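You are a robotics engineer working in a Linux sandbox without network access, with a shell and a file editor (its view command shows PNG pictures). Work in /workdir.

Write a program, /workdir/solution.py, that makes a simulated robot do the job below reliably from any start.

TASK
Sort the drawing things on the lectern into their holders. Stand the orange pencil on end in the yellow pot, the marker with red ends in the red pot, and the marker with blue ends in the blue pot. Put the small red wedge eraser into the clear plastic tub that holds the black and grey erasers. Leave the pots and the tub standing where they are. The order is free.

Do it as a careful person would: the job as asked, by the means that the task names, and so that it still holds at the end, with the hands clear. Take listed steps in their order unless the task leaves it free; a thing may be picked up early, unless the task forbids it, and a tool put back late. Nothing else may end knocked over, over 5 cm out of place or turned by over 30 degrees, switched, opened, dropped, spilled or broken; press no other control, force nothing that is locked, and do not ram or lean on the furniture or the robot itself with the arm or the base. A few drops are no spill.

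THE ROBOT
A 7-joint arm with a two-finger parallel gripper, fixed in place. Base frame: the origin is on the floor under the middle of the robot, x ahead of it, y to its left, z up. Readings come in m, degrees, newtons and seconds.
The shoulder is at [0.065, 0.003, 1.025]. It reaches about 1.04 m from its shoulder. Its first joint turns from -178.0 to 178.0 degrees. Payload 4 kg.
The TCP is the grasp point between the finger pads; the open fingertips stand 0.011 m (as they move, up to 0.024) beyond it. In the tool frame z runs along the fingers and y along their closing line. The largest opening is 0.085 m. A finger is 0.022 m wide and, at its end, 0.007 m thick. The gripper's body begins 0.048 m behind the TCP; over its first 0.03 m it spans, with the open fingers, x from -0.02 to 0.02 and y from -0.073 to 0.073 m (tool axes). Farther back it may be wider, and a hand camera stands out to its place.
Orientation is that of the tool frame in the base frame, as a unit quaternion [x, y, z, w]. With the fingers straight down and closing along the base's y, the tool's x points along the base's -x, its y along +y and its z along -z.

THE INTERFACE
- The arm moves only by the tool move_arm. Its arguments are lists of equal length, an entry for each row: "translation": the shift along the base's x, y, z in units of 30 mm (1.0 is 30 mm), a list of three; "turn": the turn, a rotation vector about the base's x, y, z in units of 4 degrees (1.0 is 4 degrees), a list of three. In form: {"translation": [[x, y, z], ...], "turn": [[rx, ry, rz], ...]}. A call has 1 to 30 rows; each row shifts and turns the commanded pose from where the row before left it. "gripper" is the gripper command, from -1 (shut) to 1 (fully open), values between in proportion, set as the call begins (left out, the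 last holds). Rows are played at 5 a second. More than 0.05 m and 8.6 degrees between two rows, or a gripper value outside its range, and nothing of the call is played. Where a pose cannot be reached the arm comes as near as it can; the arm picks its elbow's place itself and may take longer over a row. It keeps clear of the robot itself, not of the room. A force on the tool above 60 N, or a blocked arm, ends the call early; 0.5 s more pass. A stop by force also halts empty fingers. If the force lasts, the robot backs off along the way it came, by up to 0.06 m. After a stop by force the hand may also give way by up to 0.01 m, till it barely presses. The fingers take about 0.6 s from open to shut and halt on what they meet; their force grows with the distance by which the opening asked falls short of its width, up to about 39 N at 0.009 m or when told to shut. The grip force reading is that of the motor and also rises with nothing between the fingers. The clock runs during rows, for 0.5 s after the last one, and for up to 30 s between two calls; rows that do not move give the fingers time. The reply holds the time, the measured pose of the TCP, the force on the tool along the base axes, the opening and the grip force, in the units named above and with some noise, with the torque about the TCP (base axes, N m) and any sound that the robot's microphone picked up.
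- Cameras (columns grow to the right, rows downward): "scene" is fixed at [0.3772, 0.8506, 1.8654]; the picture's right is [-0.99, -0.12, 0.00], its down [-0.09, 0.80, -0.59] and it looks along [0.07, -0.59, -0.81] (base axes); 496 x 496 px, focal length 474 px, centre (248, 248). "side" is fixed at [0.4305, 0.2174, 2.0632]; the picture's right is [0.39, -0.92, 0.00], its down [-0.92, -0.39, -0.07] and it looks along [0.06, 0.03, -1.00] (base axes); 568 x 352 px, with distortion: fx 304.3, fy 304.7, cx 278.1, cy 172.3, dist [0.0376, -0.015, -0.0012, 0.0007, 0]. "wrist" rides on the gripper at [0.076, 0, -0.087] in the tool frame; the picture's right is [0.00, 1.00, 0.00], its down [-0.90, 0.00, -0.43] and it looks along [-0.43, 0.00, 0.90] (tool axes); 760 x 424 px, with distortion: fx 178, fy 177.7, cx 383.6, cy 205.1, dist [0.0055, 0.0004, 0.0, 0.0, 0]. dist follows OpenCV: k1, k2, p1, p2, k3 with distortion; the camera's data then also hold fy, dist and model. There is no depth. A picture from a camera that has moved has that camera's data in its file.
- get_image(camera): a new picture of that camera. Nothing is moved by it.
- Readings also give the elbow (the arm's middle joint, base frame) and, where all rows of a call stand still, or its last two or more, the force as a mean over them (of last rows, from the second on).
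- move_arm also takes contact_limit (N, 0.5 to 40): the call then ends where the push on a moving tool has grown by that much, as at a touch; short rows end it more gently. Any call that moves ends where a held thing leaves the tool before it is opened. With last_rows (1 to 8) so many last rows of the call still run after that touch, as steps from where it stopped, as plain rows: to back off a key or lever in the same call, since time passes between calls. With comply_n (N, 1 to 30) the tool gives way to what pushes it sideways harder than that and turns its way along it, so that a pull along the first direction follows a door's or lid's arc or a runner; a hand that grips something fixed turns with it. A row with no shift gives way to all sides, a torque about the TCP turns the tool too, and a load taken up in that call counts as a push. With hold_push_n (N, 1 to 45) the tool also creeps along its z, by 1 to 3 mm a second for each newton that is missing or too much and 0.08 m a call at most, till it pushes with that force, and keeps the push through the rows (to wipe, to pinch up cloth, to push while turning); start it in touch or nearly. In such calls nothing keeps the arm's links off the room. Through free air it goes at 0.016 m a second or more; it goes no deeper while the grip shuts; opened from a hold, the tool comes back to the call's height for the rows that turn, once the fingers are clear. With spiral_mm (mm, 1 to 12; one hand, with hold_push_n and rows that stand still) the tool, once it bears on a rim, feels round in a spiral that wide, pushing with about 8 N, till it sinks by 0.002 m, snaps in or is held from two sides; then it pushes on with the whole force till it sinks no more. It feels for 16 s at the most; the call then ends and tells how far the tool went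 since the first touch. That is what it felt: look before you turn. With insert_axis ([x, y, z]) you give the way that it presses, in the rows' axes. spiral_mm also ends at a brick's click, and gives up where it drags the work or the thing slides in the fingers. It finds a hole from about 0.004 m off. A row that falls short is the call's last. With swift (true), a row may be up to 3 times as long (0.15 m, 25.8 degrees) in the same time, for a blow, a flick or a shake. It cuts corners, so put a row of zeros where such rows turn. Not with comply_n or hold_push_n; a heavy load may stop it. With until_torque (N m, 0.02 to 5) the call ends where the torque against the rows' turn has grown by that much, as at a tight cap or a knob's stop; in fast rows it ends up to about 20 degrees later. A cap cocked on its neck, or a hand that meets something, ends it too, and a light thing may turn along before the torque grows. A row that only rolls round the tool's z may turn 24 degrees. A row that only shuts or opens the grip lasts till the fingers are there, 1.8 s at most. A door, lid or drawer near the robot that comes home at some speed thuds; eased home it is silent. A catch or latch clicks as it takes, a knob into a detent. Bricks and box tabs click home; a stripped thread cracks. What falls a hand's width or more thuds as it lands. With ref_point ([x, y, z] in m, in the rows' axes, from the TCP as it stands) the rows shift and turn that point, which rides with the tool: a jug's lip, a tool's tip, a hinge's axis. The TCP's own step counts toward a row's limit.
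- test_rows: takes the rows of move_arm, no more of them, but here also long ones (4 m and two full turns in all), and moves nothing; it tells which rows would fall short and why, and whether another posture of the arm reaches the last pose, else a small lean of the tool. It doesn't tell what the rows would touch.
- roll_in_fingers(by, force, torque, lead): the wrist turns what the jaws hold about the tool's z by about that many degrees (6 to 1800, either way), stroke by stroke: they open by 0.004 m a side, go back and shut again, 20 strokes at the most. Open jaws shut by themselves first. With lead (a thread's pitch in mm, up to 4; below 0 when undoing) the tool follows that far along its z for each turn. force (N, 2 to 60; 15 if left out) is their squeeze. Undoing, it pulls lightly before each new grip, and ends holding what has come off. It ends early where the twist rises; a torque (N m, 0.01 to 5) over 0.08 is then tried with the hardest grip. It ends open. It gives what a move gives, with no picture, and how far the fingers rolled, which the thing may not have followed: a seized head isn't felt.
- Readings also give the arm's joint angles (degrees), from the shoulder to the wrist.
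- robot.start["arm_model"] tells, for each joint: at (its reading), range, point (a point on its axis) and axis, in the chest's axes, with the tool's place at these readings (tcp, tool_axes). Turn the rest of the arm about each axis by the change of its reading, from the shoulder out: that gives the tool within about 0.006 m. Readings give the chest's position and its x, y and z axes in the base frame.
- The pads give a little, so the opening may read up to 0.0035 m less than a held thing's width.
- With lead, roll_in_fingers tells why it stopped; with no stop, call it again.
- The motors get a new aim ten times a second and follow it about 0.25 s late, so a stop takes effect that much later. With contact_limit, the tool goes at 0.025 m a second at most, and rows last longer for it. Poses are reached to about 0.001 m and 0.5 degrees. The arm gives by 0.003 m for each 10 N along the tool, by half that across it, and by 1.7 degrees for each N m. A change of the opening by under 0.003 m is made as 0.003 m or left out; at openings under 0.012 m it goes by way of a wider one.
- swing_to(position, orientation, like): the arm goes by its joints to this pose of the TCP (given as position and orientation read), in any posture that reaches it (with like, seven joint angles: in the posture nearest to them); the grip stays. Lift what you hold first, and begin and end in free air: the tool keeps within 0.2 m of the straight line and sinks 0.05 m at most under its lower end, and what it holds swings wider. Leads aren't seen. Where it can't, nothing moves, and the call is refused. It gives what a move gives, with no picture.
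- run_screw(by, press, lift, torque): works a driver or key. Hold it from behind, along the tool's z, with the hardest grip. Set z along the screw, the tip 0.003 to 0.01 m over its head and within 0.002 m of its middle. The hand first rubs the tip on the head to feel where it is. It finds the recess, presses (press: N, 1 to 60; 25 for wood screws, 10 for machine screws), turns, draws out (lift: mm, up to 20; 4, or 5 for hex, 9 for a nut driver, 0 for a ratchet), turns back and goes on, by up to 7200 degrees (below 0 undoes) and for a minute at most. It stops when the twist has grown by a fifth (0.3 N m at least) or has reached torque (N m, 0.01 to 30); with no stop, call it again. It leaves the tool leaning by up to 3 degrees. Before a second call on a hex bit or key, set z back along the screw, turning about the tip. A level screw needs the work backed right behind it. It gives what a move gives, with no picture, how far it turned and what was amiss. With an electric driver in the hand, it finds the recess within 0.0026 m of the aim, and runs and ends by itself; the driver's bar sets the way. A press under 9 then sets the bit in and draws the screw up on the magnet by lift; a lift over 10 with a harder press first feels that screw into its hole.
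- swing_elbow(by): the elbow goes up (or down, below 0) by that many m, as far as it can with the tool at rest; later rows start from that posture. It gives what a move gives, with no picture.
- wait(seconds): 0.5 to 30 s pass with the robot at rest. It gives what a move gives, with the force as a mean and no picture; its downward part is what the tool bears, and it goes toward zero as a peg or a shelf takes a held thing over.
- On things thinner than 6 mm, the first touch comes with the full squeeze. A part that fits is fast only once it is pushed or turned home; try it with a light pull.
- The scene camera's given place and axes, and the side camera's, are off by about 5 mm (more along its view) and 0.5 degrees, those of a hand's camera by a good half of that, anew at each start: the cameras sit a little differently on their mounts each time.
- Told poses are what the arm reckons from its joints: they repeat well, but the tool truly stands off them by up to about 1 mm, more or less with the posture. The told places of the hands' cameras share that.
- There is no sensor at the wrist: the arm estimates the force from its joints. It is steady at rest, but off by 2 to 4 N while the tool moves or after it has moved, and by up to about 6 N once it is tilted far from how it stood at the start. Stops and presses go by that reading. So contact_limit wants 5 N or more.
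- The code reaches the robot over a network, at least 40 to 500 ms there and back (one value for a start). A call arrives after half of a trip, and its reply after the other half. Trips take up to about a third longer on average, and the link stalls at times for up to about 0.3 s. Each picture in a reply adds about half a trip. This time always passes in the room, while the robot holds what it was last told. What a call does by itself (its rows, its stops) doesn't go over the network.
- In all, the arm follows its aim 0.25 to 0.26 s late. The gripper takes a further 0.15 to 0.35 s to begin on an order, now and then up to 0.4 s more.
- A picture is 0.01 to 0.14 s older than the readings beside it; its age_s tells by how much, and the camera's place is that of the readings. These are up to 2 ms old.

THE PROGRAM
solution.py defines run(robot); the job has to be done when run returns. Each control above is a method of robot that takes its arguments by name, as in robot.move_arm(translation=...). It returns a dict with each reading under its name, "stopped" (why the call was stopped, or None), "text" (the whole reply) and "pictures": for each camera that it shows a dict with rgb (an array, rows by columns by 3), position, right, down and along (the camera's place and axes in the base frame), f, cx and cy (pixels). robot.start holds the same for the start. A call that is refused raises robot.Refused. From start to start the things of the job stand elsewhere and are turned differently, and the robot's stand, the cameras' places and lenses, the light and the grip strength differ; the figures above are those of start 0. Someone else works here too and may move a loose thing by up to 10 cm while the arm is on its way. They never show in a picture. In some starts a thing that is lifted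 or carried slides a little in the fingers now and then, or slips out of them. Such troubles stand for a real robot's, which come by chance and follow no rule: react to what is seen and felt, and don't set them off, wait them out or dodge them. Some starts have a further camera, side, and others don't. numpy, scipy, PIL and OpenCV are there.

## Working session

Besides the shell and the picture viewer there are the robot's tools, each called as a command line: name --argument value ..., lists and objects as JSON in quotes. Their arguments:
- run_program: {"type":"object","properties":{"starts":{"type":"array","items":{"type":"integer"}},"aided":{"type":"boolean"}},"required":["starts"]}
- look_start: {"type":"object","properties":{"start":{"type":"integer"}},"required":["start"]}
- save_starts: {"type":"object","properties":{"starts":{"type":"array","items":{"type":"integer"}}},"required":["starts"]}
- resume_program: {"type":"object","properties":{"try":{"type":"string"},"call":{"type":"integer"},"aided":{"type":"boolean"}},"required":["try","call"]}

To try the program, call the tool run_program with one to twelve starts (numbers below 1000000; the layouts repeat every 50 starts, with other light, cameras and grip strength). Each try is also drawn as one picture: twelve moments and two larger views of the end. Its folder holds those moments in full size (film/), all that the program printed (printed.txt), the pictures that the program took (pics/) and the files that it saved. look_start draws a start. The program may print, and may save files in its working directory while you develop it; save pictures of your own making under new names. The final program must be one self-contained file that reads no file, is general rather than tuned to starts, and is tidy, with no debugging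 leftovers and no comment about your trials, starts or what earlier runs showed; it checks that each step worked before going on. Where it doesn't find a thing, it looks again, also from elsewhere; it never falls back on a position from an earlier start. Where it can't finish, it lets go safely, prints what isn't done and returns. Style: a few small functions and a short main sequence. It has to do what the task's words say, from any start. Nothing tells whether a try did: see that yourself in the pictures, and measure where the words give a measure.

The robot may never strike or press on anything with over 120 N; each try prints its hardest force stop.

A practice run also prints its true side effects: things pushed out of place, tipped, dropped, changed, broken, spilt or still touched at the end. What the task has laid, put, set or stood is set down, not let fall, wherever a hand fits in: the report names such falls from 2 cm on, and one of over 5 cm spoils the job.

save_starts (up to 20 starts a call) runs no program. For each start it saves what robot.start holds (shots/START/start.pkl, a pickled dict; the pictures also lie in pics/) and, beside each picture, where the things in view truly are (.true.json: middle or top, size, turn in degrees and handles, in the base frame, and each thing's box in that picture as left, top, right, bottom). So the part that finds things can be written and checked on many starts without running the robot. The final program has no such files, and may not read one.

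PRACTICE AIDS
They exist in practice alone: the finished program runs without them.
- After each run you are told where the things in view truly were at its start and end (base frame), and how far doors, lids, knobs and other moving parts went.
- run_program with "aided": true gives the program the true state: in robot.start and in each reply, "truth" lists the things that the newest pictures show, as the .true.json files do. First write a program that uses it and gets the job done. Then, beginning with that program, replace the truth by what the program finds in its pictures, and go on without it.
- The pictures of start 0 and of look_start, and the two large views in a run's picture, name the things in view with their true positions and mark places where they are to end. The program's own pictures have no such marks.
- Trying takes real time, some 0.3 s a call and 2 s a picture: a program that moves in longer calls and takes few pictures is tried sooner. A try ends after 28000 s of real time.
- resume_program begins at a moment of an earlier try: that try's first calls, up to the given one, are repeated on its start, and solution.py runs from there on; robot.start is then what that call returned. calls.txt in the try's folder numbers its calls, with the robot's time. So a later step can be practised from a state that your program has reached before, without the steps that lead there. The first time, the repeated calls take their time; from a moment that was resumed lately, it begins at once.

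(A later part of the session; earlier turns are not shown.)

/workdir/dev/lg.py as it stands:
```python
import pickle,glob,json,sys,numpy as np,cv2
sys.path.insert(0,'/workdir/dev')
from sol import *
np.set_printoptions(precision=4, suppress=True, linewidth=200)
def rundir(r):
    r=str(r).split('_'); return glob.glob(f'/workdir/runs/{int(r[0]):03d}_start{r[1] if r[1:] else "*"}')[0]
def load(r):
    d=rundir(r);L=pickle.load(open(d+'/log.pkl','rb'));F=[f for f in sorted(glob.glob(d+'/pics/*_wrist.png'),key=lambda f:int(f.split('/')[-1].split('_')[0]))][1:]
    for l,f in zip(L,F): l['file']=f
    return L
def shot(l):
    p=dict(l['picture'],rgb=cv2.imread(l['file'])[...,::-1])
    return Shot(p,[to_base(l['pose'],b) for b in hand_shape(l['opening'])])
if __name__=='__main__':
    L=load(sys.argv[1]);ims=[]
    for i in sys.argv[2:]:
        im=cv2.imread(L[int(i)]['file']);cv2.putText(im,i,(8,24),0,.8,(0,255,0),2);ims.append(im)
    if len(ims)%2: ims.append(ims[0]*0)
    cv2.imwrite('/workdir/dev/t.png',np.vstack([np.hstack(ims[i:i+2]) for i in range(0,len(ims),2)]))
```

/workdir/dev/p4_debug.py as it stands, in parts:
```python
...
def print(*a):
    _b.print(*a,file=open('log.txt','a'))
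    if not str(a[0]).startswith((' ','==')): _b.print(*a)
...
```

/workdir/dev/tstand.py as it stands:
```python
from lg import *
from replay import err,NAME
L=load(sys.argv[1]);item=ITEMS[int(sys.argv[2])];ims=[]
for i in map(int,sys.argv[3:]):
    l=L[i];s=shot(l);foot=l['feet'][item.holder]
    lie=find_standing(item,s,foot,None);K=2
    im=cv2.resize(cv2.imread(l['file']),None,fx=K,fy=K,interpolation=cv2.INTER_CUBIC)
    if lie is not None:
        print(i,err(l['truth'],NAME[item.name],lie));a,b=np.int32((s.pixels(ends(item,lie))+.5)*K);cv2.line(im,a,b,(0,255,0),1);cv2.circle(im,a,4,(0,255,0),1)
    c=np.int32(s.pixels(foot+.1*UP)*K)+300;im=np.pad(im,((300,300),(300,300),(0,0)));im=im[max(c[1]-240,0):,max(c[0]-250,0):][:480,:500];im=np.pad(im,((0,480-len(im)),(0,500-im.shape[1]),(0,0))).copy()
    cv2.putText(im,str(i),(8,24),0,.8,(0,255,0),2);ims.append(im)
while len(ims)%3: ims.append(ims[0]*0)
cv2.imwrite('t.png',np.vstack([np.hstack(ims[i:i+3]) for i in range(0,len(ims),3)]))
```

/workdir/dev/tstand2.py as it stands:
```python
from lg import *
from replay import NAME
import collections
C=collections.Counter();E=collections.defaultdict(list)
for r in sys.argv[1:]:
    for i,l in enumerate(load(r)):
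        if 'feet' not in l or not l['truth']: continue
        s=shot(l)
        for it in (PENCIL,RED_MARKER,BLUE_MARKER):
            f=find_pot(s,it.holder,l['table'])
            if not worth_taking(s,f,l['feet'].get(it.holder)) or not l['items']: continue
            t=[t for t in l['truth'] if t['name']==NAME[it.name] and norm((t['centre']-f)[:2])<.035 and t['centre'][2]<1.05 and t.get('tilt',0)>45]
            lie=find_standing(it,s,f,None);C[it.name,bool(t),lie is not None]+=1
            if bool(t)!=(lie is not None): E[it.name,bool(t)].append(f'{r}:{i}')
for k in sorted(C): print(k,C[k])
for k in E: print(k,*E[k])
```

run_program --starts '[6,7,8,9,10,11,12,13]' --aided true

```text
start 6: the program ran to its end; ended at 206 s after 120 calls; force stops 0; side effects: none; picture: runs/008_start6/film.png
truly, at the start (base frame, m): drawing pencil middle [0.66, 0.031, 0.987], turned 90.0 degrees; brush pot middle [0.49, 0.066, 0.995], turned 144.0 degrees; sketch marker middle [0.398, 0.256, 0.952], turned -94.0 degrees; brush pot middle [0.537, 0.28, 0.995], turned -174.0 degrees; sketch marker middle [0.447, 0.728, 0.952], turned -93.0 degrees; brush pot middle [0.552, 0.551, 0.995], turned 113.0 degrees; wedge eraser middle [0.473, 0.192, 0.95], turned -33.0 degrees; plastic tub middle [0.66, 0.045, 0.979], turned -90.0 degrees; wedge eraser middle [0.62, 0.032, 0.954], turned -72.0 degrees; wedge eraser middle [0.636, 0.079, 0.954], turned -144.0 degrees; wedge eraser middle [0.66, 0.003, 0.954], turned 0.0 degrees; wedge eraser middle [0.684, 0.079, 0.954], turned 144.0 degrees
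truly, at the end (base frame, m): drawing pencil middle [0.495, 0.05, 1.022], turned 117.0 degrees; brush pot middle [0.49, 0.066, 0.995], turned 144.0 degrees; sketch marker middle [0.556, 0.281, 1.019], turned 6.0 degrees; brush pot middle [0.537, 0.28, 0.995], turned -174.0 degrees; sketch marker middle [0.557, 0.569, 1.019], turned 77.0 degrees; brush pot middle [0.552, 0.551, 0.995], turned 113.0 degrees; wedge eraser middle [0.665, 0.046, 0.954], turned -120.0 degrees; plastic tub middle [0.66, 0.045, 0.979], turned -90.0 degrees; wedge eraser middle [0.636, 0.079, 0.954], turned -144.0 degrees; keyboard next key middle [0.688, 0.372, 0.964], slid to -0.0 (shut 0.0, open 0.002); wedge eraser middle [0.621, 0.032, 0.954], turned -72.0 degrees; wedge eraser middle [0.685, 0.079, 0.954], turned 144.0 degrees; keyboard plot key middle [0.713, 0.373, 0.964], slid to -0.0 (shut 0.0, open 0.002); power adapter middle [0.75, 0.19, 0.961], turned -80.0 degrees; keyboard back key middle [0.688, 0.427, 0.964], slid to -0.0 (shut 0.0, open 0.002); wedge eraser middle [0.66, 0.003, 0.954], turned 0.0 degrees
truly, parts that move: keyboard next key slides from 0 (shut) to 2 (open) mm: -0 at the start, -0 to -0 on the way, -0 at the end; keyboard back key slides from 0 (shut) to 2 (open) mm: -0 at the start, -0 to -0 on the way, -0 at the end; keyboard plot key slides from 0 (shut) to 2 (open) mm: -0 at the start, -0 to -0 on the way, -0 at the end; keyboard print key slides from 0 (shut) to 2 (open) mm: -0 at the start, -0 to -0 on the way, -0 at the end; control panel camera button slides from 0 (shut) to 2 (open) mm: -0 at the start, -0 to -0 on the way, -0 at the end; control panel document button slides from 0 (shut) to 2 (open) mm: -0 at the start, -0 to -0 on the way, -0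 at the end; control panel computer button slides from 0 (shut) to 2 (open) mm: -0 at the start, -0 to -0 on the way, -0 at the end; monitor screen turns from -15 (shut) to 5 (open) degrees: 0.1 at the start, 0.1 to 0.1 on the way, 0.1 at the end
All four things are in their holders.

start 7: the program ran to its end; ended at 259 s after 137 calls; force stops 0; side effects: none; picture: runs/008_start7/film.png
truly, at the start (base frame, m): drawing pencil middle [0.66, 0.081, 0.987], turned 90.0 degrees; brush pot middle [0.474, 0.053, 0.995], turned 176.0 degrees; sketch marker middle [0.485, 0.259, 0.952], turned -175.0 degrees; brush pot middle [0.543, 0.41, 0.995], turned 122.0 degrees; sketch marker middle [0.419, 0.519, 0.952], turned 171.0 degrees; brush pot middle [0.501, 0.618, 0.995], turned -91.0 degrees; wedge eraser middle [0.485, 0.175, 0.95], turned 75.0 degrees; plastic tub middle [0.66, 0.095, 0.979], turned -90.0 degrees
truly, at the end (base frame, m): drawing pencil middle [0.481, 0.038, 1.022], turned 111.0 degrees; brush pot middle [0.474, 0.053, 0.995], turned 176.0 degrees; sketch marker middle [0.556, 0.408, 1.021], turned 172.0 degrees; brush pot middle [0.543, 0.41, 0.995], turned 122.0 degrees; sketch marker middle [0.504, 0.622, 1.021], turned 75.0 degrees; brush pot middle [0.501, 0.618, 0.995], turned -91.0 degrees; wedge eraser middle [0.658, 0.096, 0.954], turned 14.0 degrees; plastic tub middle [0.66, 0.095, 0.979], turned -90.0 degrees; wedge eraser middle [0.636, 0.129, 0.954], turned -144.0 degrees; keyboard next key middle [0.689, 0.422, 0.964], slid to -0.0 (shut 0.0, open 0.002); wedge eraser middle [0.621, 0.082, 0.954], turned -72.0 degrees; wedge eraser middle [0.685, 0.129, 0.954], turned 144.0 degrees; keyboard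 plot key middle [0.713, 0.423, 0.964], slid to -0.0 (shut 0.0, open 0.002); power adapter middle [0.75, 0.24, 0.961], turned -80.0 degrees; keyboard back key middle [0.688, 0.477, 0.964], slid to -0.0 (shut 0.0, open 0.002); keyboard print key middle [0.713, 0.478, 0.964], slid to -0.0 (shut 0.0, open 0.002)
truly, parts that move: keyboard next key slides from 0 (shut) to 2 (open) mm: -0 at the start, -0 to -0 on the way, -0 at the end; keyboard plot key slides from 0 (shut) to 2 (open) mm: -0 at the start, -0 to -0 on the way, -0 at the end; keyboard back key slides from 0 (shut) to 2 (open) mm: -0 at the start, -0 to -0 on the way, -0 at the end; keyboard print key slides from 0 (shut) to 2 (open) mm: -0 at the start, -0 to -0 on the way, -0 at the end; monitor screen turns from -15 (shut) to 5 (open) degrees: 0.1 at the start, 0.1 to 0.1 on the way, 0.1 at the end; control panel camera button slides from 0 (shut) to 2 (open) mm: -0 at the start, -0 to -0 on the way, -0 at the end; control panel document button slides from 0 (shut) to 2 (open) mm: -0 at the start, -0 to -0 on the way, -0 at the end
All four things are in their holders.

start 8: the program ran to its end; ended at 221 s after 138 calls; force stops 0; side effects: none; picture: runs/008_start8/film.png
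truly, at the start (base frame, m): drawing pencil middle [0.66, 0.081, 0.987], turned 90.0 degrees; brush pot middle [0.444, 0.06, 0.995], turned -65.0 degrees; sketch marker middle [0.352, 0.3, 0.952], turned 40.0 degrees; brush pot middle [0.547, 0.396, 0.995], turned -54.0 degrees; sketch marker middle [0.458, 0.712, 0.952], turned -87.0 degrees; brush pot middle [0.565, 0.615, 0.995], turned -25.0 degrees; wedge eraser middle [0.496, 0.142, 0.95], turned 14.0 degrees; plastic tub middle [0.66, 0.095, 0.979], turned -90.0 degrees; wedge eraser middle [0.62, 0.082, 0.954], turned -72.0 degrees; wedge eraser middle [0.66, 0.053, 0.954], turned 0.0 degrees; wedge eraser middle [0.636, 0.129, 0.954], turned -144.0 degrees
truly, at the end (base frame, m): drawing pencil middle [0.453, 0.045, 1.022], turned 110.0 degrees; brush pot middle [0.444, 0.06, 0.995], turned -65.0 degrees; sketch marker middle [0.548, 0.418, 1.02], turned -83.0 degrees; brush pot middle [0.547, 0.396, 0.995], turned -54.0 degrees; sketch marker middle [0.582, 0.628, 1.021], turned 40.0 degrees; brush pot middle [0.565, 0.615, 0.995], turned -25.0 degrees; wedge eraser middle [0.655, 0.096, 0.954], turned 44.0 degrees; plastic tub middle [0.66, 0.095, 0.979], turned -90.0 degrees; wedge eraser middle [0.636, 0.129, 0.954], turned -144.0 degrees; wedge eraser middle [0.621, 0.082, 0.954], turned -72.0 degrees
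truly, parts that move: keyboard next key slides from 0 (shut) to 2 (open) mm: -0 at the start, -0 to -0 on the way, -0 at the end; keyboard back key slides from 0 (shut) to 2 (open) mm: -0 at the start, -0 to -0 on the way, -0 at the end; keyboard plot key slides from 0 (shut) to 2 (open) mm: -0 at the start, -0 to -0 on the way, -0 at the end; keyboard print key slides from 0 (shut) to 2 (open) mm: -0 at the start, -0 to -0 on the way, -0 at the end; control panel camera button slides from 0 (shut) to 2 (open) mm: -0 at the start, -0 to -0 on the way, -0 at the end; control panel document button slides from 0 (shut) to 2 (open) mm: -0 at the start, -0 to -0 on the way, -0 at the end; monitor screen turns from -15 (shut) to 5 (open) degrees: 0.1 at the start, 0.1 to 0.1 on the way, 0.1 at the end
All four things are in their holders.

start 9: the program ran to its end; ended at 204 s after 115 calls; force stops 0; side effects: none; picture: runs/008_start9/film.png
truly, at the start (base frame, m): drawing pencil middle [0.71, 0.031, 0.987], turned 90.0 degrees; brush pot middle [0.478, 0.071, 0.995], turned 87.0 degrees; sketch marker middle [0.442, 0.249, 0.952], turned 132.0 degrees; brush pot middle [0.575, 0.283, 0.995], turned 77.0 degrees; sketch marker middle [0.493, 0.682, 0.952], turned -7.0 degrees; brush pot middle [0.56, 0.432, 0.995], turned -114.0 degrees; wedge eraser middle [0.483, 0.348, 0.95], turned -145.0 degrees; plastic tub middle [0.71, 0.045, 0.979], turned -90.0 degrees; wedge eraser middle [0.686, 0.078, 0.954], turned -144.0 degrees; wedge eraser middle [0.67, 0.032, 0.954], turned -72.0 degrees; wedge eraser middle [0.734, 0.079, 0.954], turned 144.0 degrees; wedge eraser middle [0.71, 0.003, 0.954], turned 0.0 degrees
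truly, at the end (base frame, m): drawing pencil middle [0.486, 0.057, 1.022], turned 112.0 degrees; brush pot middle [0.478, 0.071, 0.995], turned 87.0 degrees; sketch marker middle [0.58, 0.303, 1.02], turned 78.0 degrees; brush pot middle [0.575, 0.283, 0.995], turned 77.0 degrees; sketch marker middle [0.57, 0.451, 1.02], turned -114.0 degrees; brush pot middle [0.56, 0.432, 0.995], turned -114.0 degrees; wedge eraser middle [0.71, 0.044, 0.954], turned -166.0 degrees; plastic tub middle [0.71, 0.045, 0.979], turned -90.0 degrees; wedge eraser middle [0.686, 0.078, 0.954], turned -144.0 degrees; wedge eraser middle [0.67, 0.032, 0.954], turned -72.0 degrees; keyboard next key middle [0.738, 0.372, 0.964], slid to -0.0 (shut 0.0, open 0.002); wedge eraser middle [0.734, 0.079, 0.954], turned 144.0 degrees; keyboard plot key middle [0.763, 0.373, 0.964], slid to -0.0 (shut 0.0, open 0.002); keyboard back key middle [0.738, 0.427, 0.964], slid to -0.0 (shut 0.0, open 0.002); power adapter middle [0.8, 0.19, 0.961], turned -80.0 degrees; keyboard print key middle [0.763, 0.428, 0.964], slid to -0.0 (shut 0.0, open 0.002)
truly, parts that move: keyboard next key slides from 0 (shut) to 2 (open) mm: -0 at the start, -0 to -0 on the way, -0 at the end; keyboard back key slides from 0 (shut) to 2 (open) mm: -0 at the start, -0 to -0 on the way, -0 at the end; keyboard plot key slides from 0 (shut) to 2 (open) mm: -0 at the start, -0 to -0 on the way, -0 at the end; keyboard print key slides from 0 (shut) to 2 (open) mm: -0 at the start, -0 to -0 on the way, -0 at the end; control panel camera button slides from 0 (shut) to 2 (open) mm: -0 at the start, -0 to -0 on the way, -0 at the end; control panel document button slides from 0 (shut) to 2 (open) mm: -0 at the start, -0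 to -0 on the way, -0 at the end; monitor screen turns from -15 (shut) to 5 (open) degrees: 0.1 at the start, 0.1 to 0.1 on the way, 0.1 at the end
All four things are in their holders.

start 10: the program ran to its end; ended at 419 s after 289 calls; force stops 0; side effects: none; picture: runs/008_start10/film.png
truly, at the start (base frame, m): drawing pencil middle [0.66, 0.031, 0.987], turned 90.0 degrees; brush pot middle [0.48, 0.039, 0.995], turned -70.0 degrees; sketch marker middle [0.423, 0.241, 0.952], turned 88.0 degrees; brush pot middle [0.549, 0.268, 0.995], turned -33.0 degrees; sketch marker middle [0.492, 0.471, 0.952], turned -172.0 degrees; brush pot middle [0.536, 0.6, 0.995], turned 53.0 degrees; wedge eraser middle [0.487, 0.161, 0.95], turned 9.0 degrees; plastic tub middle [0.66, 0.045, 0.979], turned -90.0 degrees; wedge eraser middle [0.636, 0.079, 0.954], turned -144.0 degrees; wedge eraser middle [0.62, 0.032, 0.954], turned -72.0 degrees; keyboard next key middle [0.688, 0.372, 0.964], slid to -0.0 (shut 0.0, open 0.002); wedge eraser middle [0.684, 0.079, 0.954], turned 144.0 degrees; keyboard plot key middle [0.713, 0.373, 0.964], slid to -0.0 (shut 0.0, open 0.002); keyboard back key middle [0.688, 0.427, 0.964], slid to -0.0 (shut 0.0, open 0.002)
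truly, at the end (base frame, m): drawing pencil middle [0.486, 0.023, 1.022], turned 105.0 degrees; brush pot middle [0.48, 0.039, 0.995], turned -70.0 degrees; sketch marker middle [0.554, 0.266, 1.021], turned 135.0 degrees; brush pot middle [0.549, 0.268, 0.995], turned -33.0 degrees; sketch marker middle [0.537, 0.605, 1.021], turned -105.0 degrees; brush pot middle [0.536, 0.6, 0.995], turned 53.0 degrees; wedge eraser middle [0.663, 0.047, 0.954], turned -75.0 degrees; plastic tub middle [0.66, 0.045, 0.979], turned -90.0 degrees
truly, parts that move: keyboard next key slides from 0 (shut) to 2 (open) mm: -0 at the start, -0 to -0 on the way, -0 at the end; keyboard plot key slides from 0 (shut) to 2 (open) mm: -0 at the start, -0 to -0 on the way, -0 at the end; keyboard back key slides from 0 (shut) to 2 (open) mm: -0 at the start, -0 to -0 on the way, -0 at the end; keyboard print key slides from 0 (shut) to 2 (open) mm: -0 at the start, -0 to -0 on the way, -0 at the end; monitor screen turns from -15 (shut) to 5 (open) degrees: 0.1 at the start, 0.1 to 0.1 on the way, 0.1 at the end; control panel camera button slides from 0 (shut) to 2 (open) mm: -0 at the start, -0 to -0 on the way, -0 at the end; control panel document button slides from 0 (shut) to 2 (open) mm: -0 at the start, -0 to -0 on the way, -0 at the end
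blue marker: it or its holder isn't found
blue marker: it or its holder isn't found
Not done: blue marker

start 11: the program ran to its end; ended at 423 s after 243 calls; force stops 0; side effects: none; picture: runs/008_start11/film.png
truly, at the start (base frame, m): drawing pencil middle [0.71, 0.031, 0.987], turned 90.0 degrees; brush pot middle [0.437, 0.03, 0.995], turned 76.0 degrees; sketch marker middle [0.445, 0.222, 0.952], turned 112.0 degrees; brush pot middle [0.55, 0.29, 0.995], turned -90.0 degrees; sketch marker middle [0.43, 0.689, 0.952], turned 72.0 degrees; brush pot middle [0.533, 0.618, 0.995], turned -133.0 degrees; wedge eraser middle [0.592, 0.358, 0.95], turned -122.0 degrees; plastic tub middle [0.71, 0.045, 0.979], turned -90.0 degrees
truly, at the end (base frame, m): drawing pencil middle [0.443, 0.015, 1.022], turned 116.0 degrees; brush pot middle [0.437, 0.03, 0.995], turned 76.0 degrees; sketch marker middle [0.566, 0.275, 1.021], turned -45.0 degrees; brush pot middle [0.55, 0.29, 0.995], turned -90.0 degrees; sketch marker middle [0.539, 0.639, 1.021], turned -102.0 degrees; brush pot middle [0.533, 0.618, 0.995], turned -133.0 degrees; wedge eraser middle [0.711, 0.046, 0.954], turned -119.0 degrees; plastic tub middle [0.71, 0.045, 0.979], turned -90.0 degrees
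truly, parts that move: keyboard next key slides from 0 (shut) to 2 (open) mm: -0 at the start, -0 to -0 on the way, -0 at the end; keyboard back key slides from 0 (shut) to 2 (open) mm: -0 at the start, -0 to -0 on the way, -0 at the end; keyboard plot key slides from 0 (shut) to 2 (open) mm: -0 at the start, -0 to -0 on the way, -0 at the end; keyboard print key slides from 0 (shut) to 2 (open) mm: -0 at the start, -0 to -0 on the way, -0 at the end; control panel camera button slides from 0 (shut) to 2 (open) mm: -0 at the start, -0 to -0 on the way, -0 at the end; monitor screen turns from -15 (shut) to 5 (open) degrees: 0.1 at the start, 0.1 to 0.1 on the way, 0.1 at the end; control panel document button slides from 0 (shut) to 2 (open) mm: -0 at the start, -0 to -0 on the way, -0 at the end; control panel computer button slides from 0 (shut) to 2 (open) mm: -0 at the start, -0 to -0 on the way, -0 at the end
eraser: it isn't seen from close by
eraser: it isn't seen from close by
eraser: it isn't seen from close by
eraser: there is no clear way
eraser: there is no clear way
eraser: there is no clear way
eraser: a pose was out of reach
All four things are in their holders.

start 12: the program ran to its end; ended at 228 s after 133 calls; force stops 0; side effects: none; picture: runs/008_start12/film.png
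truly, at the start (base frame, m): drawing pencil middle [0.71, 0.031, 0.987], turned 90.0 degrees; brush pot middle [0.421, 0.059, 0.995], turned -65.0 degrees; sketch marker middle [0.392, 0.294, 0.952], turned -101.0 degrees; brush pot middle [0.501, 0.339, 0.995], turned 73.0 degrees; sketch marker middle [0.436, 0.604, 0.952], turned 80.0 degrees; brush pot middle [0.615, 0.456, 0.995], turned 106.0 degrees; wedge eraser middle [0.522, 0.163, 0.95], turned -52.0 degrees; plastic tub middle [0.71, 0.045, 0.979], turned -90.0 degrees; wedge eraser middle [0.67, 0.032, 0.954], turned -72.0 degrees; wedge eraser middle [0.686, 0.078, 0.954], turned -144.0 degrees; wedge eraser middle [0.71, 0.003, 0.954], turned 0.0 degrees
truly, at the end (base frame, m): drawing pencil middle [0.431, 0.046, 1.022], turned 131.0 degrees; brush pot middle [0.421, 0.059, 0.995], turned -65.0 degrees; sketch marker middle [0.519, 0.329, 1.02], turned -30.0 degrees; brush pot middle [0.501, 0.339, 0.995], turned 73.0 degrees; sketch marker middle [0.635, 0.456, 1.02], turned 177.0 degrees; brush pot middle [0.615, 0.456, 0.995], turned 106.0 degrees; wedge eraser middle [0.712, 0.051, 0.954], turned -45.0 degrees; plastic tub middle [0.71, 0.045, 0.979], turned -90.0 degrees
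truly, parts that move: keyboard next key slides from 0 (shut) to 2 (open) mm: -0 at the start, -0 to -0 on the way, -0 at the end; keyboard plot key slides from 0 (shut) to 2 (open) mm: -0 at the start, -0 to -0 on the way, -0 at the end; keyboard back key slides from 0 (shut) to 2 (open) mm: -0 at the start, -0 to -0 on the way, -0 at the end; keyboard print key slides from 0 (shut) to 2 (open) mm: -0 at the start, -0 to -0 on the way, -0 at the end; monitor screen turns from -15 (shut) to 5 (open) degrees: 0.1 at the start, 0.1 to 0.1 on the way, 0.1 at the end
All four things are in their holders.

start 13: the program ran to its end; ended at 224 s after 125 calls; force stops 0; side effects: none; picture: runs/008_start13/film.png
truly, at the start (base frame, m): drawing pencil middle [0.71, 0.031, 0.987], turned 90.0 degrees; brush pot middle [0.483, 0.17, 0.995], turned 103.0 degrees; sketch marker middle [0.416, 0.324, 0.952], turned 98.0 degrees; brush pot middle [0.532, 0.325, 0.995], turned -137.0 degrees; sketch marker middle [0.506, 0.475, 0.952], turned 161.0 degrees; brush pot middle [0.548, 0.606, 0.995], turned 25.0 degrees; wedge eraser middle [0.559, 0.209, 0.95], turned -141.0 degrees; plastic tub middle [0.71, 0.045, 0.979], turned -90.0 degrees; wedge eraser middle [0.67, 0.032, 0.954], turned -72.0 degrees
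truly, at the end (base frame, m): drawing pencil middle [0.49, 0.155, 1.022], turned 118.0 degrees; brush pot middle [0.483, 0.17, 0.995], turned 103.0 degrees; sketch marker middle [0.551, 0.314, 1.021], turned -28.0 degrees; brush pot middle [0.532, 0.325, 0.995], turned -137.0 degrees; sketch marker middle [0.555, 0.626, 1.02], turned 76.0 degrees; brush pot middle [0.548, 0.606, 0.995], turned 25.0 degrees; wedge eraser middle [0.711, 0.047, 0.954], turned -150.0 degrees; plastic tub middle [0.71, 0.045, 0.979], turned -90.0 degrees; keyboard back key middle [0.738, 0.427, 0.964], slid to -0.0 (shut 0.0, open 0.002); keyboard next key middle [0.738, 0.372, 0.964], slid to -0.0 (shut 0.0, open 0.002); keyboard print key middle [0.763, 0.428, 0.964], slid to -0.0 (shut 0.0, open 0.002); keyboard plot key middle [0.763, 0.373, 0.964], slid to -0.0 (shut 0.0, open 0.002)
truly, parts that move: keyboard next key slides from 0 (shut) to 2 (open) mm: -0 at the start, -0 to -0 on the way, -0 at the end; keyboard plot key slides from 0 (shut) to 2 (open) mm: -0 at the start, -0 to -0 on the way, -0 at the end; keyboard back key slides from 0 (shut) to 2 (open) mm: -0 at the start, -0 to -0 on the way, -0 at the end; keyboard print key slides from 0 (shut) to 2 (open) mm: -0 at the start, -0 to -0 on the way, -0 at the end; control panel camera button slides from 0 (shut) to 2 (open) mm: -0 at the start, -0 to -0 on the way, -0 at the end; monitor screen turns from -15 (shut) to 5 (open) degrees: 0.1 at the start, 0.1 to 0.1 on the way, 0.1 at the end; control panel document button slides from 0 (shut) to 2 (open) mm: -0 at the start, -0 to -0 on the way, -0 at the end
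All four things are in their holders.
```

```bash
cd /workdir/runs; sed -n '/== eraser/,$p' 008_start11/log.txt | sed 's/np.float64//; s/\(feel_down [-0-9.]*\).*/\1/' | cut -c1-170 | head -90; cd ../dev; python theld2.py 8_6 8_7 8_8 8_9 8_10 8_11 8_12 8_13 | cut -c1-14,55-200
```

```text
== eraser
  pic12 z0.9430 tub[3 1 2] red[1 3 2] ERA[4 2 2] RED[0 4 2]
  way True 1.78 (180, 0.0, 90, 0, 0)
  fingers None t93 [0.5722, 0.3441, 1.0937] [0.4, -0.9, -0.6] 0.0384 [35.7, 49.8, 10.4, 20.2, -8.2, 110.3, -150.7]
  pic13 z0.9430 red[ 0 -3  2]
eraser: it isn't seen from close by
== eraser
  pic14 z0.9430 tub[3 1 2] red[1 2 2] ERA[4 1 2] RED[1 3 2]
  way True 1.76 (180, 0.0, 90, 0, 0)
  fingers None t109 [0.57, 0.3444, 1.0931] [0.4, -0.4, 0.9] 0.0384 [35.7, 48.7, 9.1, 22.7, -7.1, 108.6, -146.6]
  pic15 z0.9430 red[ 0 -3  2]
eraser: it isn't seen from close by
== eraser
  pic16 z0.9430 tub[2 0 2] red[1 2 2] ERA[3 3 2] RED[0 3 2]
  way True 1.93 (180, 0.0, 90, 0, 0)
  fingers None t125 [0.5719, 0.3427, 1.0926] [-1.4, -0.6, -0.2] 0.0384 [36.2, 48.7, 12.5, 22.7, -9.9, 108.7, -157.0]
  pic17 z0.9430 red[ 0 -3  2]
eraser: it isn't seen from close by
== red marker
  pic18 z0.9430 tub[4 0 2] yel[1 1 2] red[1 1 2] PEN*[5 5 0] ERA[4 3 2] RED[1 2 2]
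  way True 0.48 (0, (0.05199999999999999), 60, 0, 0)
  fingers None t142 [0.4164, 0.2853, 1.0936] [1.1, -1.0, 1.7] 0.0352 [54.8, 29.5, -0.2, 65.6, 25.2, 100.8, -121.3]
  pic19 z0.9430 yel[ 0 -2  2] red[ 1 -1  2] PEN*[  5 -49 -12] RED[ 1 -2  2]
  pic20 z0.9430 red[ 2 -1  2] ERA[5 0 2] RED[ 0 -1  2]
  move None t150 [0.4221, 0.2766, 0.9827] [0.4, -0.9, 0.3] 0.0352 [53.1, 32.9, -1.6, 81.0, 26.2, 83.6, -128.9]
  move stopped in row 11: the force on the tool t153 [0.4233, 0.275, 0.9702] [-1.2, 1.2, 0.9] 0.0352 [52.8, 33.8, -1.4, 81.8, 26.0, 82.2, -129.2]
  feel_down -0.0006
  fingers None t156 [0.4234, 0.2749, 0.9724] [-0.5, 0.2, -0.8] 0.0149 [52.8, 33.7, -1.4, 81.6, 26.0, 82.5, -129.0]
  way True 1.34 (315, (7, 7))
  pic21 z0.9439 yel[-5  1  1] red[-5  2  1]
  held [ 0.0384 -0.      0.0456  0.866   0.      0.5   ] -> [ 0.0378 -0.      0.0451  0.8676  0.      0.4972] err [-1  0  0]
  move None t176 [0.5514, 0.2911, 1.0903] [0.8, -3.1, -0.6] 0.0149 [42.0, 40.8, -27.7, 65.9, 66.2, 99.5, 65.8]
  move stopped in row 8: the force on the tool  t178 [0.5515, 0.2913, 1.0798] [0.1, -2.4, 1.0] 0.0149 [42.3, 41.4, -27.3, 67.2, 66.5, 98.9, 64.2]
  feel_down 0.0012
  pic22 stands 15266 0.957356216428665
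  fingers None t181 [0.5514, 0.2915, 1.0806] [0.1, -2.5, -0.2] 0.03 [42.3, 41.4, -27.3, 67.1, 66.5, 98.9, 64.4]
  pic23 z0.9439 yel[-5  1  1] red[-5  2  1] RED*[-6  5  0]
== blue marker
  swing None t194 [0.3754, 0.4815, 1.2238] [0.9, 1.2, 0.9] 0.03 [55.6, 20.6, -1.6, 53.2, 0.5, 82.3, 0.0]
  pic24 z0.9439 red[0 0 1] blu[1 3 1] ERA[ 3 -1  1] RED*[-1  4  0] BLU[0 6 1]
  way True 0.24 (0, (0.05199999999999999), 50, 0, 0)
  fingers None t200 [0.4059, 0.611, 1.0942] [0.4, 1.8, -0.8] 0.0369 [50.3, 28.8, -10.0, 73.4, -6.2, 39.0, 17.2]
  pic25 z0.9439 blu[ 2 -1  1] BLU[0 1 1]
  pic26 z0.9439 blu[ 5 -2  1] BLU[0 0 1]
  move None t208 [0.4112, 0.6313, 0.9813] [-0.7, 1.9, 1.8] 0.0369 [50.5, 36.9, -11.0, 81.2, -6.1, 23.2, 19.0]
  move stopped in row 13: the force on the tool t211 [0.4121, 0.6339, 0.9679] [0.2, 1.8, 1.5] 0.0369 [49.6, 38.2, -12.3, 82.0, -6.1, 21.1, 20.2]
  feel_down -0.003
  fingers None t214 [0.412, 0.6338, 0.9698] [-0.8, 2.9, 0.2] 0.0149 [49.9, 38.2, -11.9, 81.3, -6.0, 22.3, 19.8]
  way True 0.78 (75, (7, 7))
  pic27 z0.9424 blu[-1 -5  3]
  held [0.0313 0.     0.0516 0.766  0.     0.6428] -> [0.0304 0.     0.0508 0.7666 0.     0.6421] err [ 2 -3 -1]
  move None t235 [0.5326, 0.6193, 1.0924] [0.6, 1.8, -1.2] 0.0149 [49.5, 40.9, 11.2, 54.0, -37.0, 52.1, -134.2]
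  move stopped in row 11: the force on the tool t238 [0.5328, 0.6192, 1.0801] [1.4, -0.1, 1.1] 0.0149 [49.3, 41.1, 10.7, 55.8, -37.5, 50.2, -132.9]
  feel_down 0.0023
  pic28 stands 11780 0.9399830220713074
  fingers None t241 [0.533, 0.619, 1.0809] [1.7, -0.4, 0.9] 0.03 [49.3, 41.1, 10.7, 55.7, -37.4, 50.4, -133.0]
  pic29 z0.9424 blu[-1 -5  3] BLU*[ 1 -8  1]
  pic30 z0.9424 tub[2 0 3] red[1 0 3] blu[2 6 3] ERA[4 1 2] RED*[ 0 -3  4]
  pic31 z0.9424 red[3 4 3] RED*[ -4 -10   6]
  pic32 z0.9424 ERA[2 1 2]
  pic33 z0.9424 ERA[3 2 2]
  pic34 z0.9424 tub[3 0 3] red[1 3 3] RED*[ -4 -10   6]
  pic35 z0.9424 red[2 2 3] RED*[ 5 -1  8]
  pic36 z0.9424 red[-1  1  3] ERA[2 0 2] RED*[-8  1  2]
  pic37 z0.9424 blu[0 5 3] ERA[3 0 2] BLU*[ 0 -2  1]
  pic38 z0.9424 tub[3 1 3] red[1 4 3] ERA[3 5 2] RED*[-9  0  1]
  pic39 z0.9424 tub[5 0 3] yel[ 2 -1  3] red[3 5 3] PEN*[2 0 2] RED*[-6  2  2]
== eraser
  pic40 z0.9424 tub[3 0 3] red[1 2 3] ERA[4 2 2] RED*[-9 -7  2]
  way True 4.76 (0, 0.0, 90, 0, 0)
  fingers None t306 [0.5715, 0.3446, 1.0921] [-0.7, -0.4, -1.1] 0.0388 [33.2, 49.6, -3.4, 21.1, 2.7, 109.3, 26.7]
  pic41 z0.9424 red[1 2 3] ERA[4 0 2] RED*[7 9 2]
  pic42 z0.9424 red[1 1 3] ERA[ 4 -1  2]
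  move None t314 [0.5882, 0.3586, 0.9804] [-0.4, -1.1, 3.1] 0.0388 [33.2, 50.6, -2.9, 39.8, 2.5, 89.8, 20.6]
  move stopped in row 13: the force on the tool t317 [0.5883, 0.3587, 0.9666] [1.2, 0.3, 2.0] 0.0388 [33.0, 50.2, -3.1, 43.3, 2.4, 86.2, 20.5]
  feel_down -0.0013
  fingers None t320 [0.5882, 0.3588, 0.9681] [1.5, 1.0, 1.7] 0.0196 [33.0, 50.1, -3.1, 43.1, 2.4, 86.4, 20.5]
  way False 1.81 (30, (0, 0))
  way False 1.82 (45, (0, 0))
  way False 1.82 (15, (0, 0))
  way False 1.83 (60, (0, 0))
  way False 1.85 (0, (0, 0))
  way False 1.85 (90, (0, 0))
  way False 1.86 (345, (0, 0))
  way False 1.87 (330, (0, 0))
eraser: there is no clear way
  way False 1.81 (30, (0, 0))
  way False 1.82 (45, (0, 0))
  way False 1.82 (15, (0, 0))
  way False 1.83 (60, (0, 0))
8_6 5 pen plan00 | true along   32 off   2 y  1 slant  65 dy 0.00 | foot err plan [-2 -1  3] fit [-2 -1  2] 
8_6 17 red pla.00 | true along   49 off  14 y -1 slant  49 dy 0.00 | foot err plan [-3  1  3] fit [-3  1  6] 
8_6 24 blu pla.00 | true along   50 off  12 y -2 slant  49 dy-0.00 | foot err plan [-1  2  2] fit [-1  2  7] 
8_7 7 pen plan00 | true along   23 off   4 y -0 slant  65 dy 0.00 | foot err plan [-3  0  2] fit [-3  0  0] 
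8_7 19 red pla.00 | true along   56 off  14 y -0 slant  44 dy 0.00 | foot err plan [-13   0  -3] fit [-14   0   0] 
8_7 25 blu pla.00 | true along   53 off  12 y  0 slant  47 dy 0.00 | foot err plan [-6  0 -1] fit [-5  0 -3] 
8_8 8 pen plan00 | true along   34 off  -1 y  0 slant  65 dy 0.00 | foot err plan [ 1 -1  1] fit [ 1 -1 -2] 
8_8 20 red pla.00 | true along   52 off  13 y  1 slant  60 dy 0.01 | foot err plan [ 0 -1  0] fit [ 0 -1  0] 
8_8 26 blu pla.00 | true along   54 off  14 y  1 slant  51 dy 0.02 | foot err plan [ 1 -3 -2] fit [ 1 -3 -2] 
8_9 5 pen plan00 | true along   25 off   4 y -0 slant  65 dy 0.00 | foot err plan [-5  0  0] fit [-5  0 -2] 
8_9 17 red pla.00 | true along   53 off  12 y -1 slant  49 dy-0.02 | foot err plan [-1  2 -1] fit [-1  2  2] 
8_9 23 blu pla.00 | true along   53 off  12 y -1 slant  40 dy-0.02 | foot err plan [ 1  3 -1] fit [0 3 3] 
8_10 5 pen pla.00 | true along   35 off   1 y  1 slant  65 dy 0.00 | foot err plan [-1 -1  0] fit [-1 -1 -1] 
8_10 17 red pl0.00 | true along   51 off  12 y  1 slant  70 dy 0.00 | foot err plan [ 1 -1  1] fit [ 0 -1  1] 
8_10 29 blu pl0.00 | true along   53 off  13 y -0 slant  51 dy 0.01 | foot err plan [ 2  0 -2] fit [2 0 0] 
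8_11 8 pen pla.00 | true along   26 off  -2 y -1 slant  65 dy-0.00 | foot err plan [ 1  1 -1] fit [ 1  1 -3] 
8_11 21 red pl0.00 | true along   52 off  14 y -1 slant  61 dy 0.00 | foot err plan [2 1 0] fit [ 1  1 -1] 
8_11 27 blu pl0.00 | true along   52 off  11 y -2 slant  49 dy-0.01 | foot err plan [1 3 0] fit [ 1  3 -1] 
8_12 8 pen pla.00 | true along   35 off   2 y  0 slant  73 dy-0.01 | foot err plan [-6  1  0] fit [-6  1  0] 
8_12 20 red pl0.00 | true along   52 off  12 y -0 slant  69 dy 0.01 | foot err plan [ 0 -1  0] fit [-1 -1  2] 
8_12 27 blu pl0.00 | true along   53 off  12 y  1 slant  49 dy 0.01 | foot err plan [ 1 -1 -1] fit [ 0 -1  3] 
8_13 7 pen pla.00 | true along   36 off  -3 y  0 slant  73 dy 0.00 | foot err plan [ 0  0 -1] fit [ 0  0 -3] 
8_13 19 red pl0.00 | true along   55 off  12 y -1 slant  69 dy 0.00 | foot err plan [-1  0 -2] fit [-1  0 -1] 
8_13 25 blu pl0.00 | true along   55 off  13 y -1 slant  61 dy-0.00 | foot err plan [ 2  1 -3] fit [ 2  1 -1] 
```

```bash
cd /workdir/runs; sed -n '/== eraser/,$p' 008_start11/log.txt | sed 's/np.float64//; s/\(feel_down [-0-9.]*\).*/\1/' | cut -c1-170 | tail -n +91 | grep -v 'way False'; cd ../dev; python lg.py 8_11 13 41; cp t.png t2.png; grep -n -A3 'blue marker' ../runs/008_start10/log.txt | head -5; grep -o '^  pic[0-9]*.*blu.*' ../runs/008_start10/log.txt | cut -c1-7 | tr -d '\n'
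```

```text
eraser: there is no clear way
eraser: there is no clear way
  way True 2.53 (0, 0.0, 90, 0, 0)
  move None t338 [0.5883, 0.3587, 0.9797] [-1.1, 1.0, -0.2] 0.0196 [33.0, 50.7, -3.4, 39.8, 2.6, 89.7, 21.0]
  move stopped in row 9: the force on the tool  t341 [0.5883, 0.3593, 0.9681] [0.2, -0.5, 0.4] 0.0196 [33.0, 50.6, -3.3, 42.1, 2.6, 87.3, 20.4]
  feel_down 0.0002
  fingers None t342 [0.5883, 0.3594, 0.968] [0.4, -0.5, -0.1] 0.0384 [33.0, 50.6, -3.3, 42.1, 2.6, 87.3, 20.4]
== eraser
  pic43 z0.9426 tub[2 0 2] red[1 2 2] ERA[3 2 2] RED*[-1  4  1]
  way True 4.78 (0, 0.0, 90, 0, 0)
  fingers None t356 [0.5701, 0.3469, 1.0922] [-0.1, -0.4, 1.6] 0.0384 [33.9, 49.3, -1.4, 21.7, 1.3, 108.8, 20.0]
  pic44 z0.9426 red[2 1 2] ERA[4 0 2]
  pic45 z0.9426 red[1 1 2] ERA[4 0 2]
  move None t363 [0.586, 0.3605, 0.98] [-1.4, -0.3, -0.4] 0.0384 [33.7, 50.4, -1.9, 40.2, 1.6, 89.5, 20.4]
  move stopped in row 10: the force on the tool t366 [0.5856, 0.3601, 0.9665] [-0.4, -0.3, 2.1] 0.0384 [33.7, 50.5, -2.0, 42.6, 1.7, 87.1, 20.3]
  feel_down -0.0016
  fingers None t369 [0.5859, 0.3602, 0.9687] [0.1, 0.6, 1.8] 0.0192 [33.7, 50.4, -2.0, 42.3, 1.7, 87.4, 20.3]
  way True 1.84 (60, (0, 0))
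  move a pose was out of reach t377 [0.5975, 0.0558, 1.1931] [0.4, -1.7, 0.7] 0.0192 [6.9, 38.3, 4.7, 23.6, -3.4, 117.9, 55.1]
eraser: a pose was out of reach
  way True 1.33 (60, (0, 0))
  pic46 z0.9425 tub[0 0 3] yel[0 2 3]
  move None t387 [0.7075, 0.0453, 0.983] [-0.5, 0.1, 2.7] 0.0192 [4.9, 52.9, 3.9, 34.5, -3.1, 92.8, 57.2]
  move stopped in row 11: the force on the tool t390 [0.7092, 0.0452, 0.9728] [-0.2, 1.0, 2.0] 0.0192 [5.0, 52.7, 3.8, 36.7, -2.8, 90.4, 57.7]
  feel_down 0.0008
  pic47 z0.9425 tub[1 0 3]
  fingers None t393 [0.7094, 0.0449, 0.9737] [-0.3, 1.0, 0.7] 0.0291 [5.0, 52.7, 3.8, 36.6, -2.8, 90.5, 57.7]
  pic48 z0.9425 tub[1 1 3] ERA*[3 0 2]
  pic49 z0.9425 tub[2 0 3] yel[2 3 3] red[1 2 2] blu[2 9 3] PEN*[  2 -41  -8] ERA*[3 1 2] RED*[-9 -4  1]
  pic50 z0.9425
  pic51 z0.9425 red[0 1 3] RED*[-7  1  2]
  pic52 z0.9425 tub[4 0 3] red[2 3 2] ERA*[4 1 2] RED*[-8 -4  3]
  pic53 z0.9425 red[1 2 2] RED*[ 4 -1  8]
  pic54 z0.9425 red[-2  1  3] blu[0 2 2] RED*[-9  1  2] BLU*[ 0 -1  1]
All four things are in their holders.
68:== blue marker
69-  pic26 z0.9443 red[0 0 1] blu[-2 -1  1] BLU[1 0 0]
70-  way True 0.28 (180, np.float64(0.05199999999999999), 50, 0, 0)
71-  fingers None t175 [0.4172, 0.4601, 1.0945] [3.3, -0.3, -1.6] 0.0367 [70.4, 21.8, 1.5, 83.5, 39.7, 59.4, -76.6]
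--
  pic1   pic20  pic24  pic25  pic26  pic27  pic28  pic29  pic31  pic32  pic36  pic37  pic41  pic42  pic46  pic47  pic51  pic52  pic53  pic57  pic58  pic62  pic63  pic67  pic68  pic72  pic73  pic74  pic78  pic79
```

View /workdir/dev/t2.png

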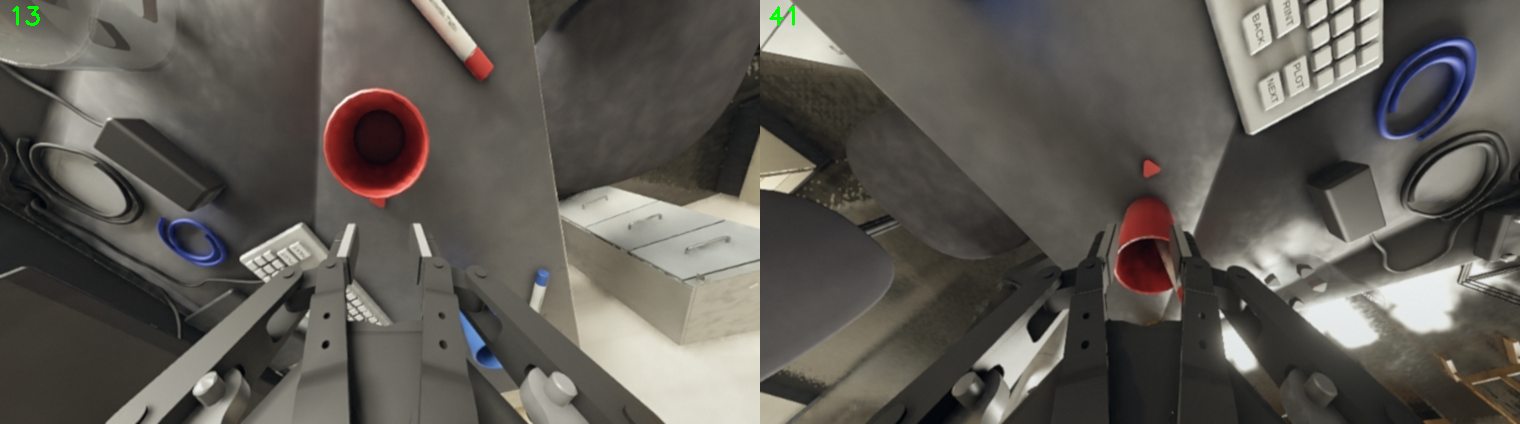

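```bash
cd /workdir; ls runs/008_start11; grep -n test_rows runs/008_start11/calls.txt | sed -n '22,24p' | cut -c1-300; python - <<'EOF'
import pickle
d=pickle.load(open('shots/11/start.pkl','rb'));print(d['arm_model']['range'])
EOF
cd dev; python tstand.py 8_10 3 31 32 36 37 41 42 46 47 51; cp t.png t2.png;  python tstand2.py 8_6 8_7 8_8 8_9 8_10 8_11 8_12 8_13
```

```text
calls.txt
film
film.png
log.pkl
log.txt
pics
printed.txt
solution.py
126:126 258.6 s test_rows
129:129 264.3 s test_rows
132:132 268.2 s test_rows
[[-175.0, 175.0], [-126.0, 126.0], [-175.0, 175.0], [2.0, 145.0], [-175.0, 175.0], [-117.0, 117.0], [-175.0, 175.0]]
37 [ -1 -28  -2]
47 [ -6 -26  -1]
('blue marker', False, False) 47
('blue marker', True, False) 29
('blue marker', True, True) 22
('pencil', False, False) 26
('pencil', True, False) 9
('pencil', True, True) 83
('red marker', False, False) 79
('red marker', True, False) 47
('red marker', True, True) 65
('blue marker', True) 8_6:28 8_7:27 8_7:28 8_7:29 8_7:31 8_7:32 8_7:33 8_8:29 8_10:31 8_10:32 8_10:36 8_10:41 8_10:42 8_10:46 8_10:51 8_10:52 8_10:53 8_10:57 8_10:62 8_10:63 8_10:67 8_10:72 8_10:73 8_10:74 8_10:78 8_11:30 8_11:49 8_12:30 8_13:28
('pencil', True) 8_7:15 8_8:13 8_8:19 8_9:16 8_10:39 8_10:48 8_10:59 8_12:11 8_13:15
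('red marker', True) 8_7:22 8_7:24 8_7:28 8_7:32 8_8:34 8_10:19 8_10:20 8_10:21 8_10:22 8_10:23 8_10:24 8_10:26 8_10:32 8_10:33 8_10:34 8_10:35 8_10:36 8_10:41 8_10:42 8_10:43 8_10:44 8_10:45 8_10:46 8_10:51 8_10:52 8_10:53 8_10:54 8_10:55 8_10:56 8_10:57 8_10:62 8_10:63 8_10:64 8_10:65 8_10:66 8_10:67 8_10:72 8_10:73 8_10:74 8_10:75 8_10:76 8_10:77 8_10:78 8_11:42 8_11:44 8_11:45 8_13:24
```

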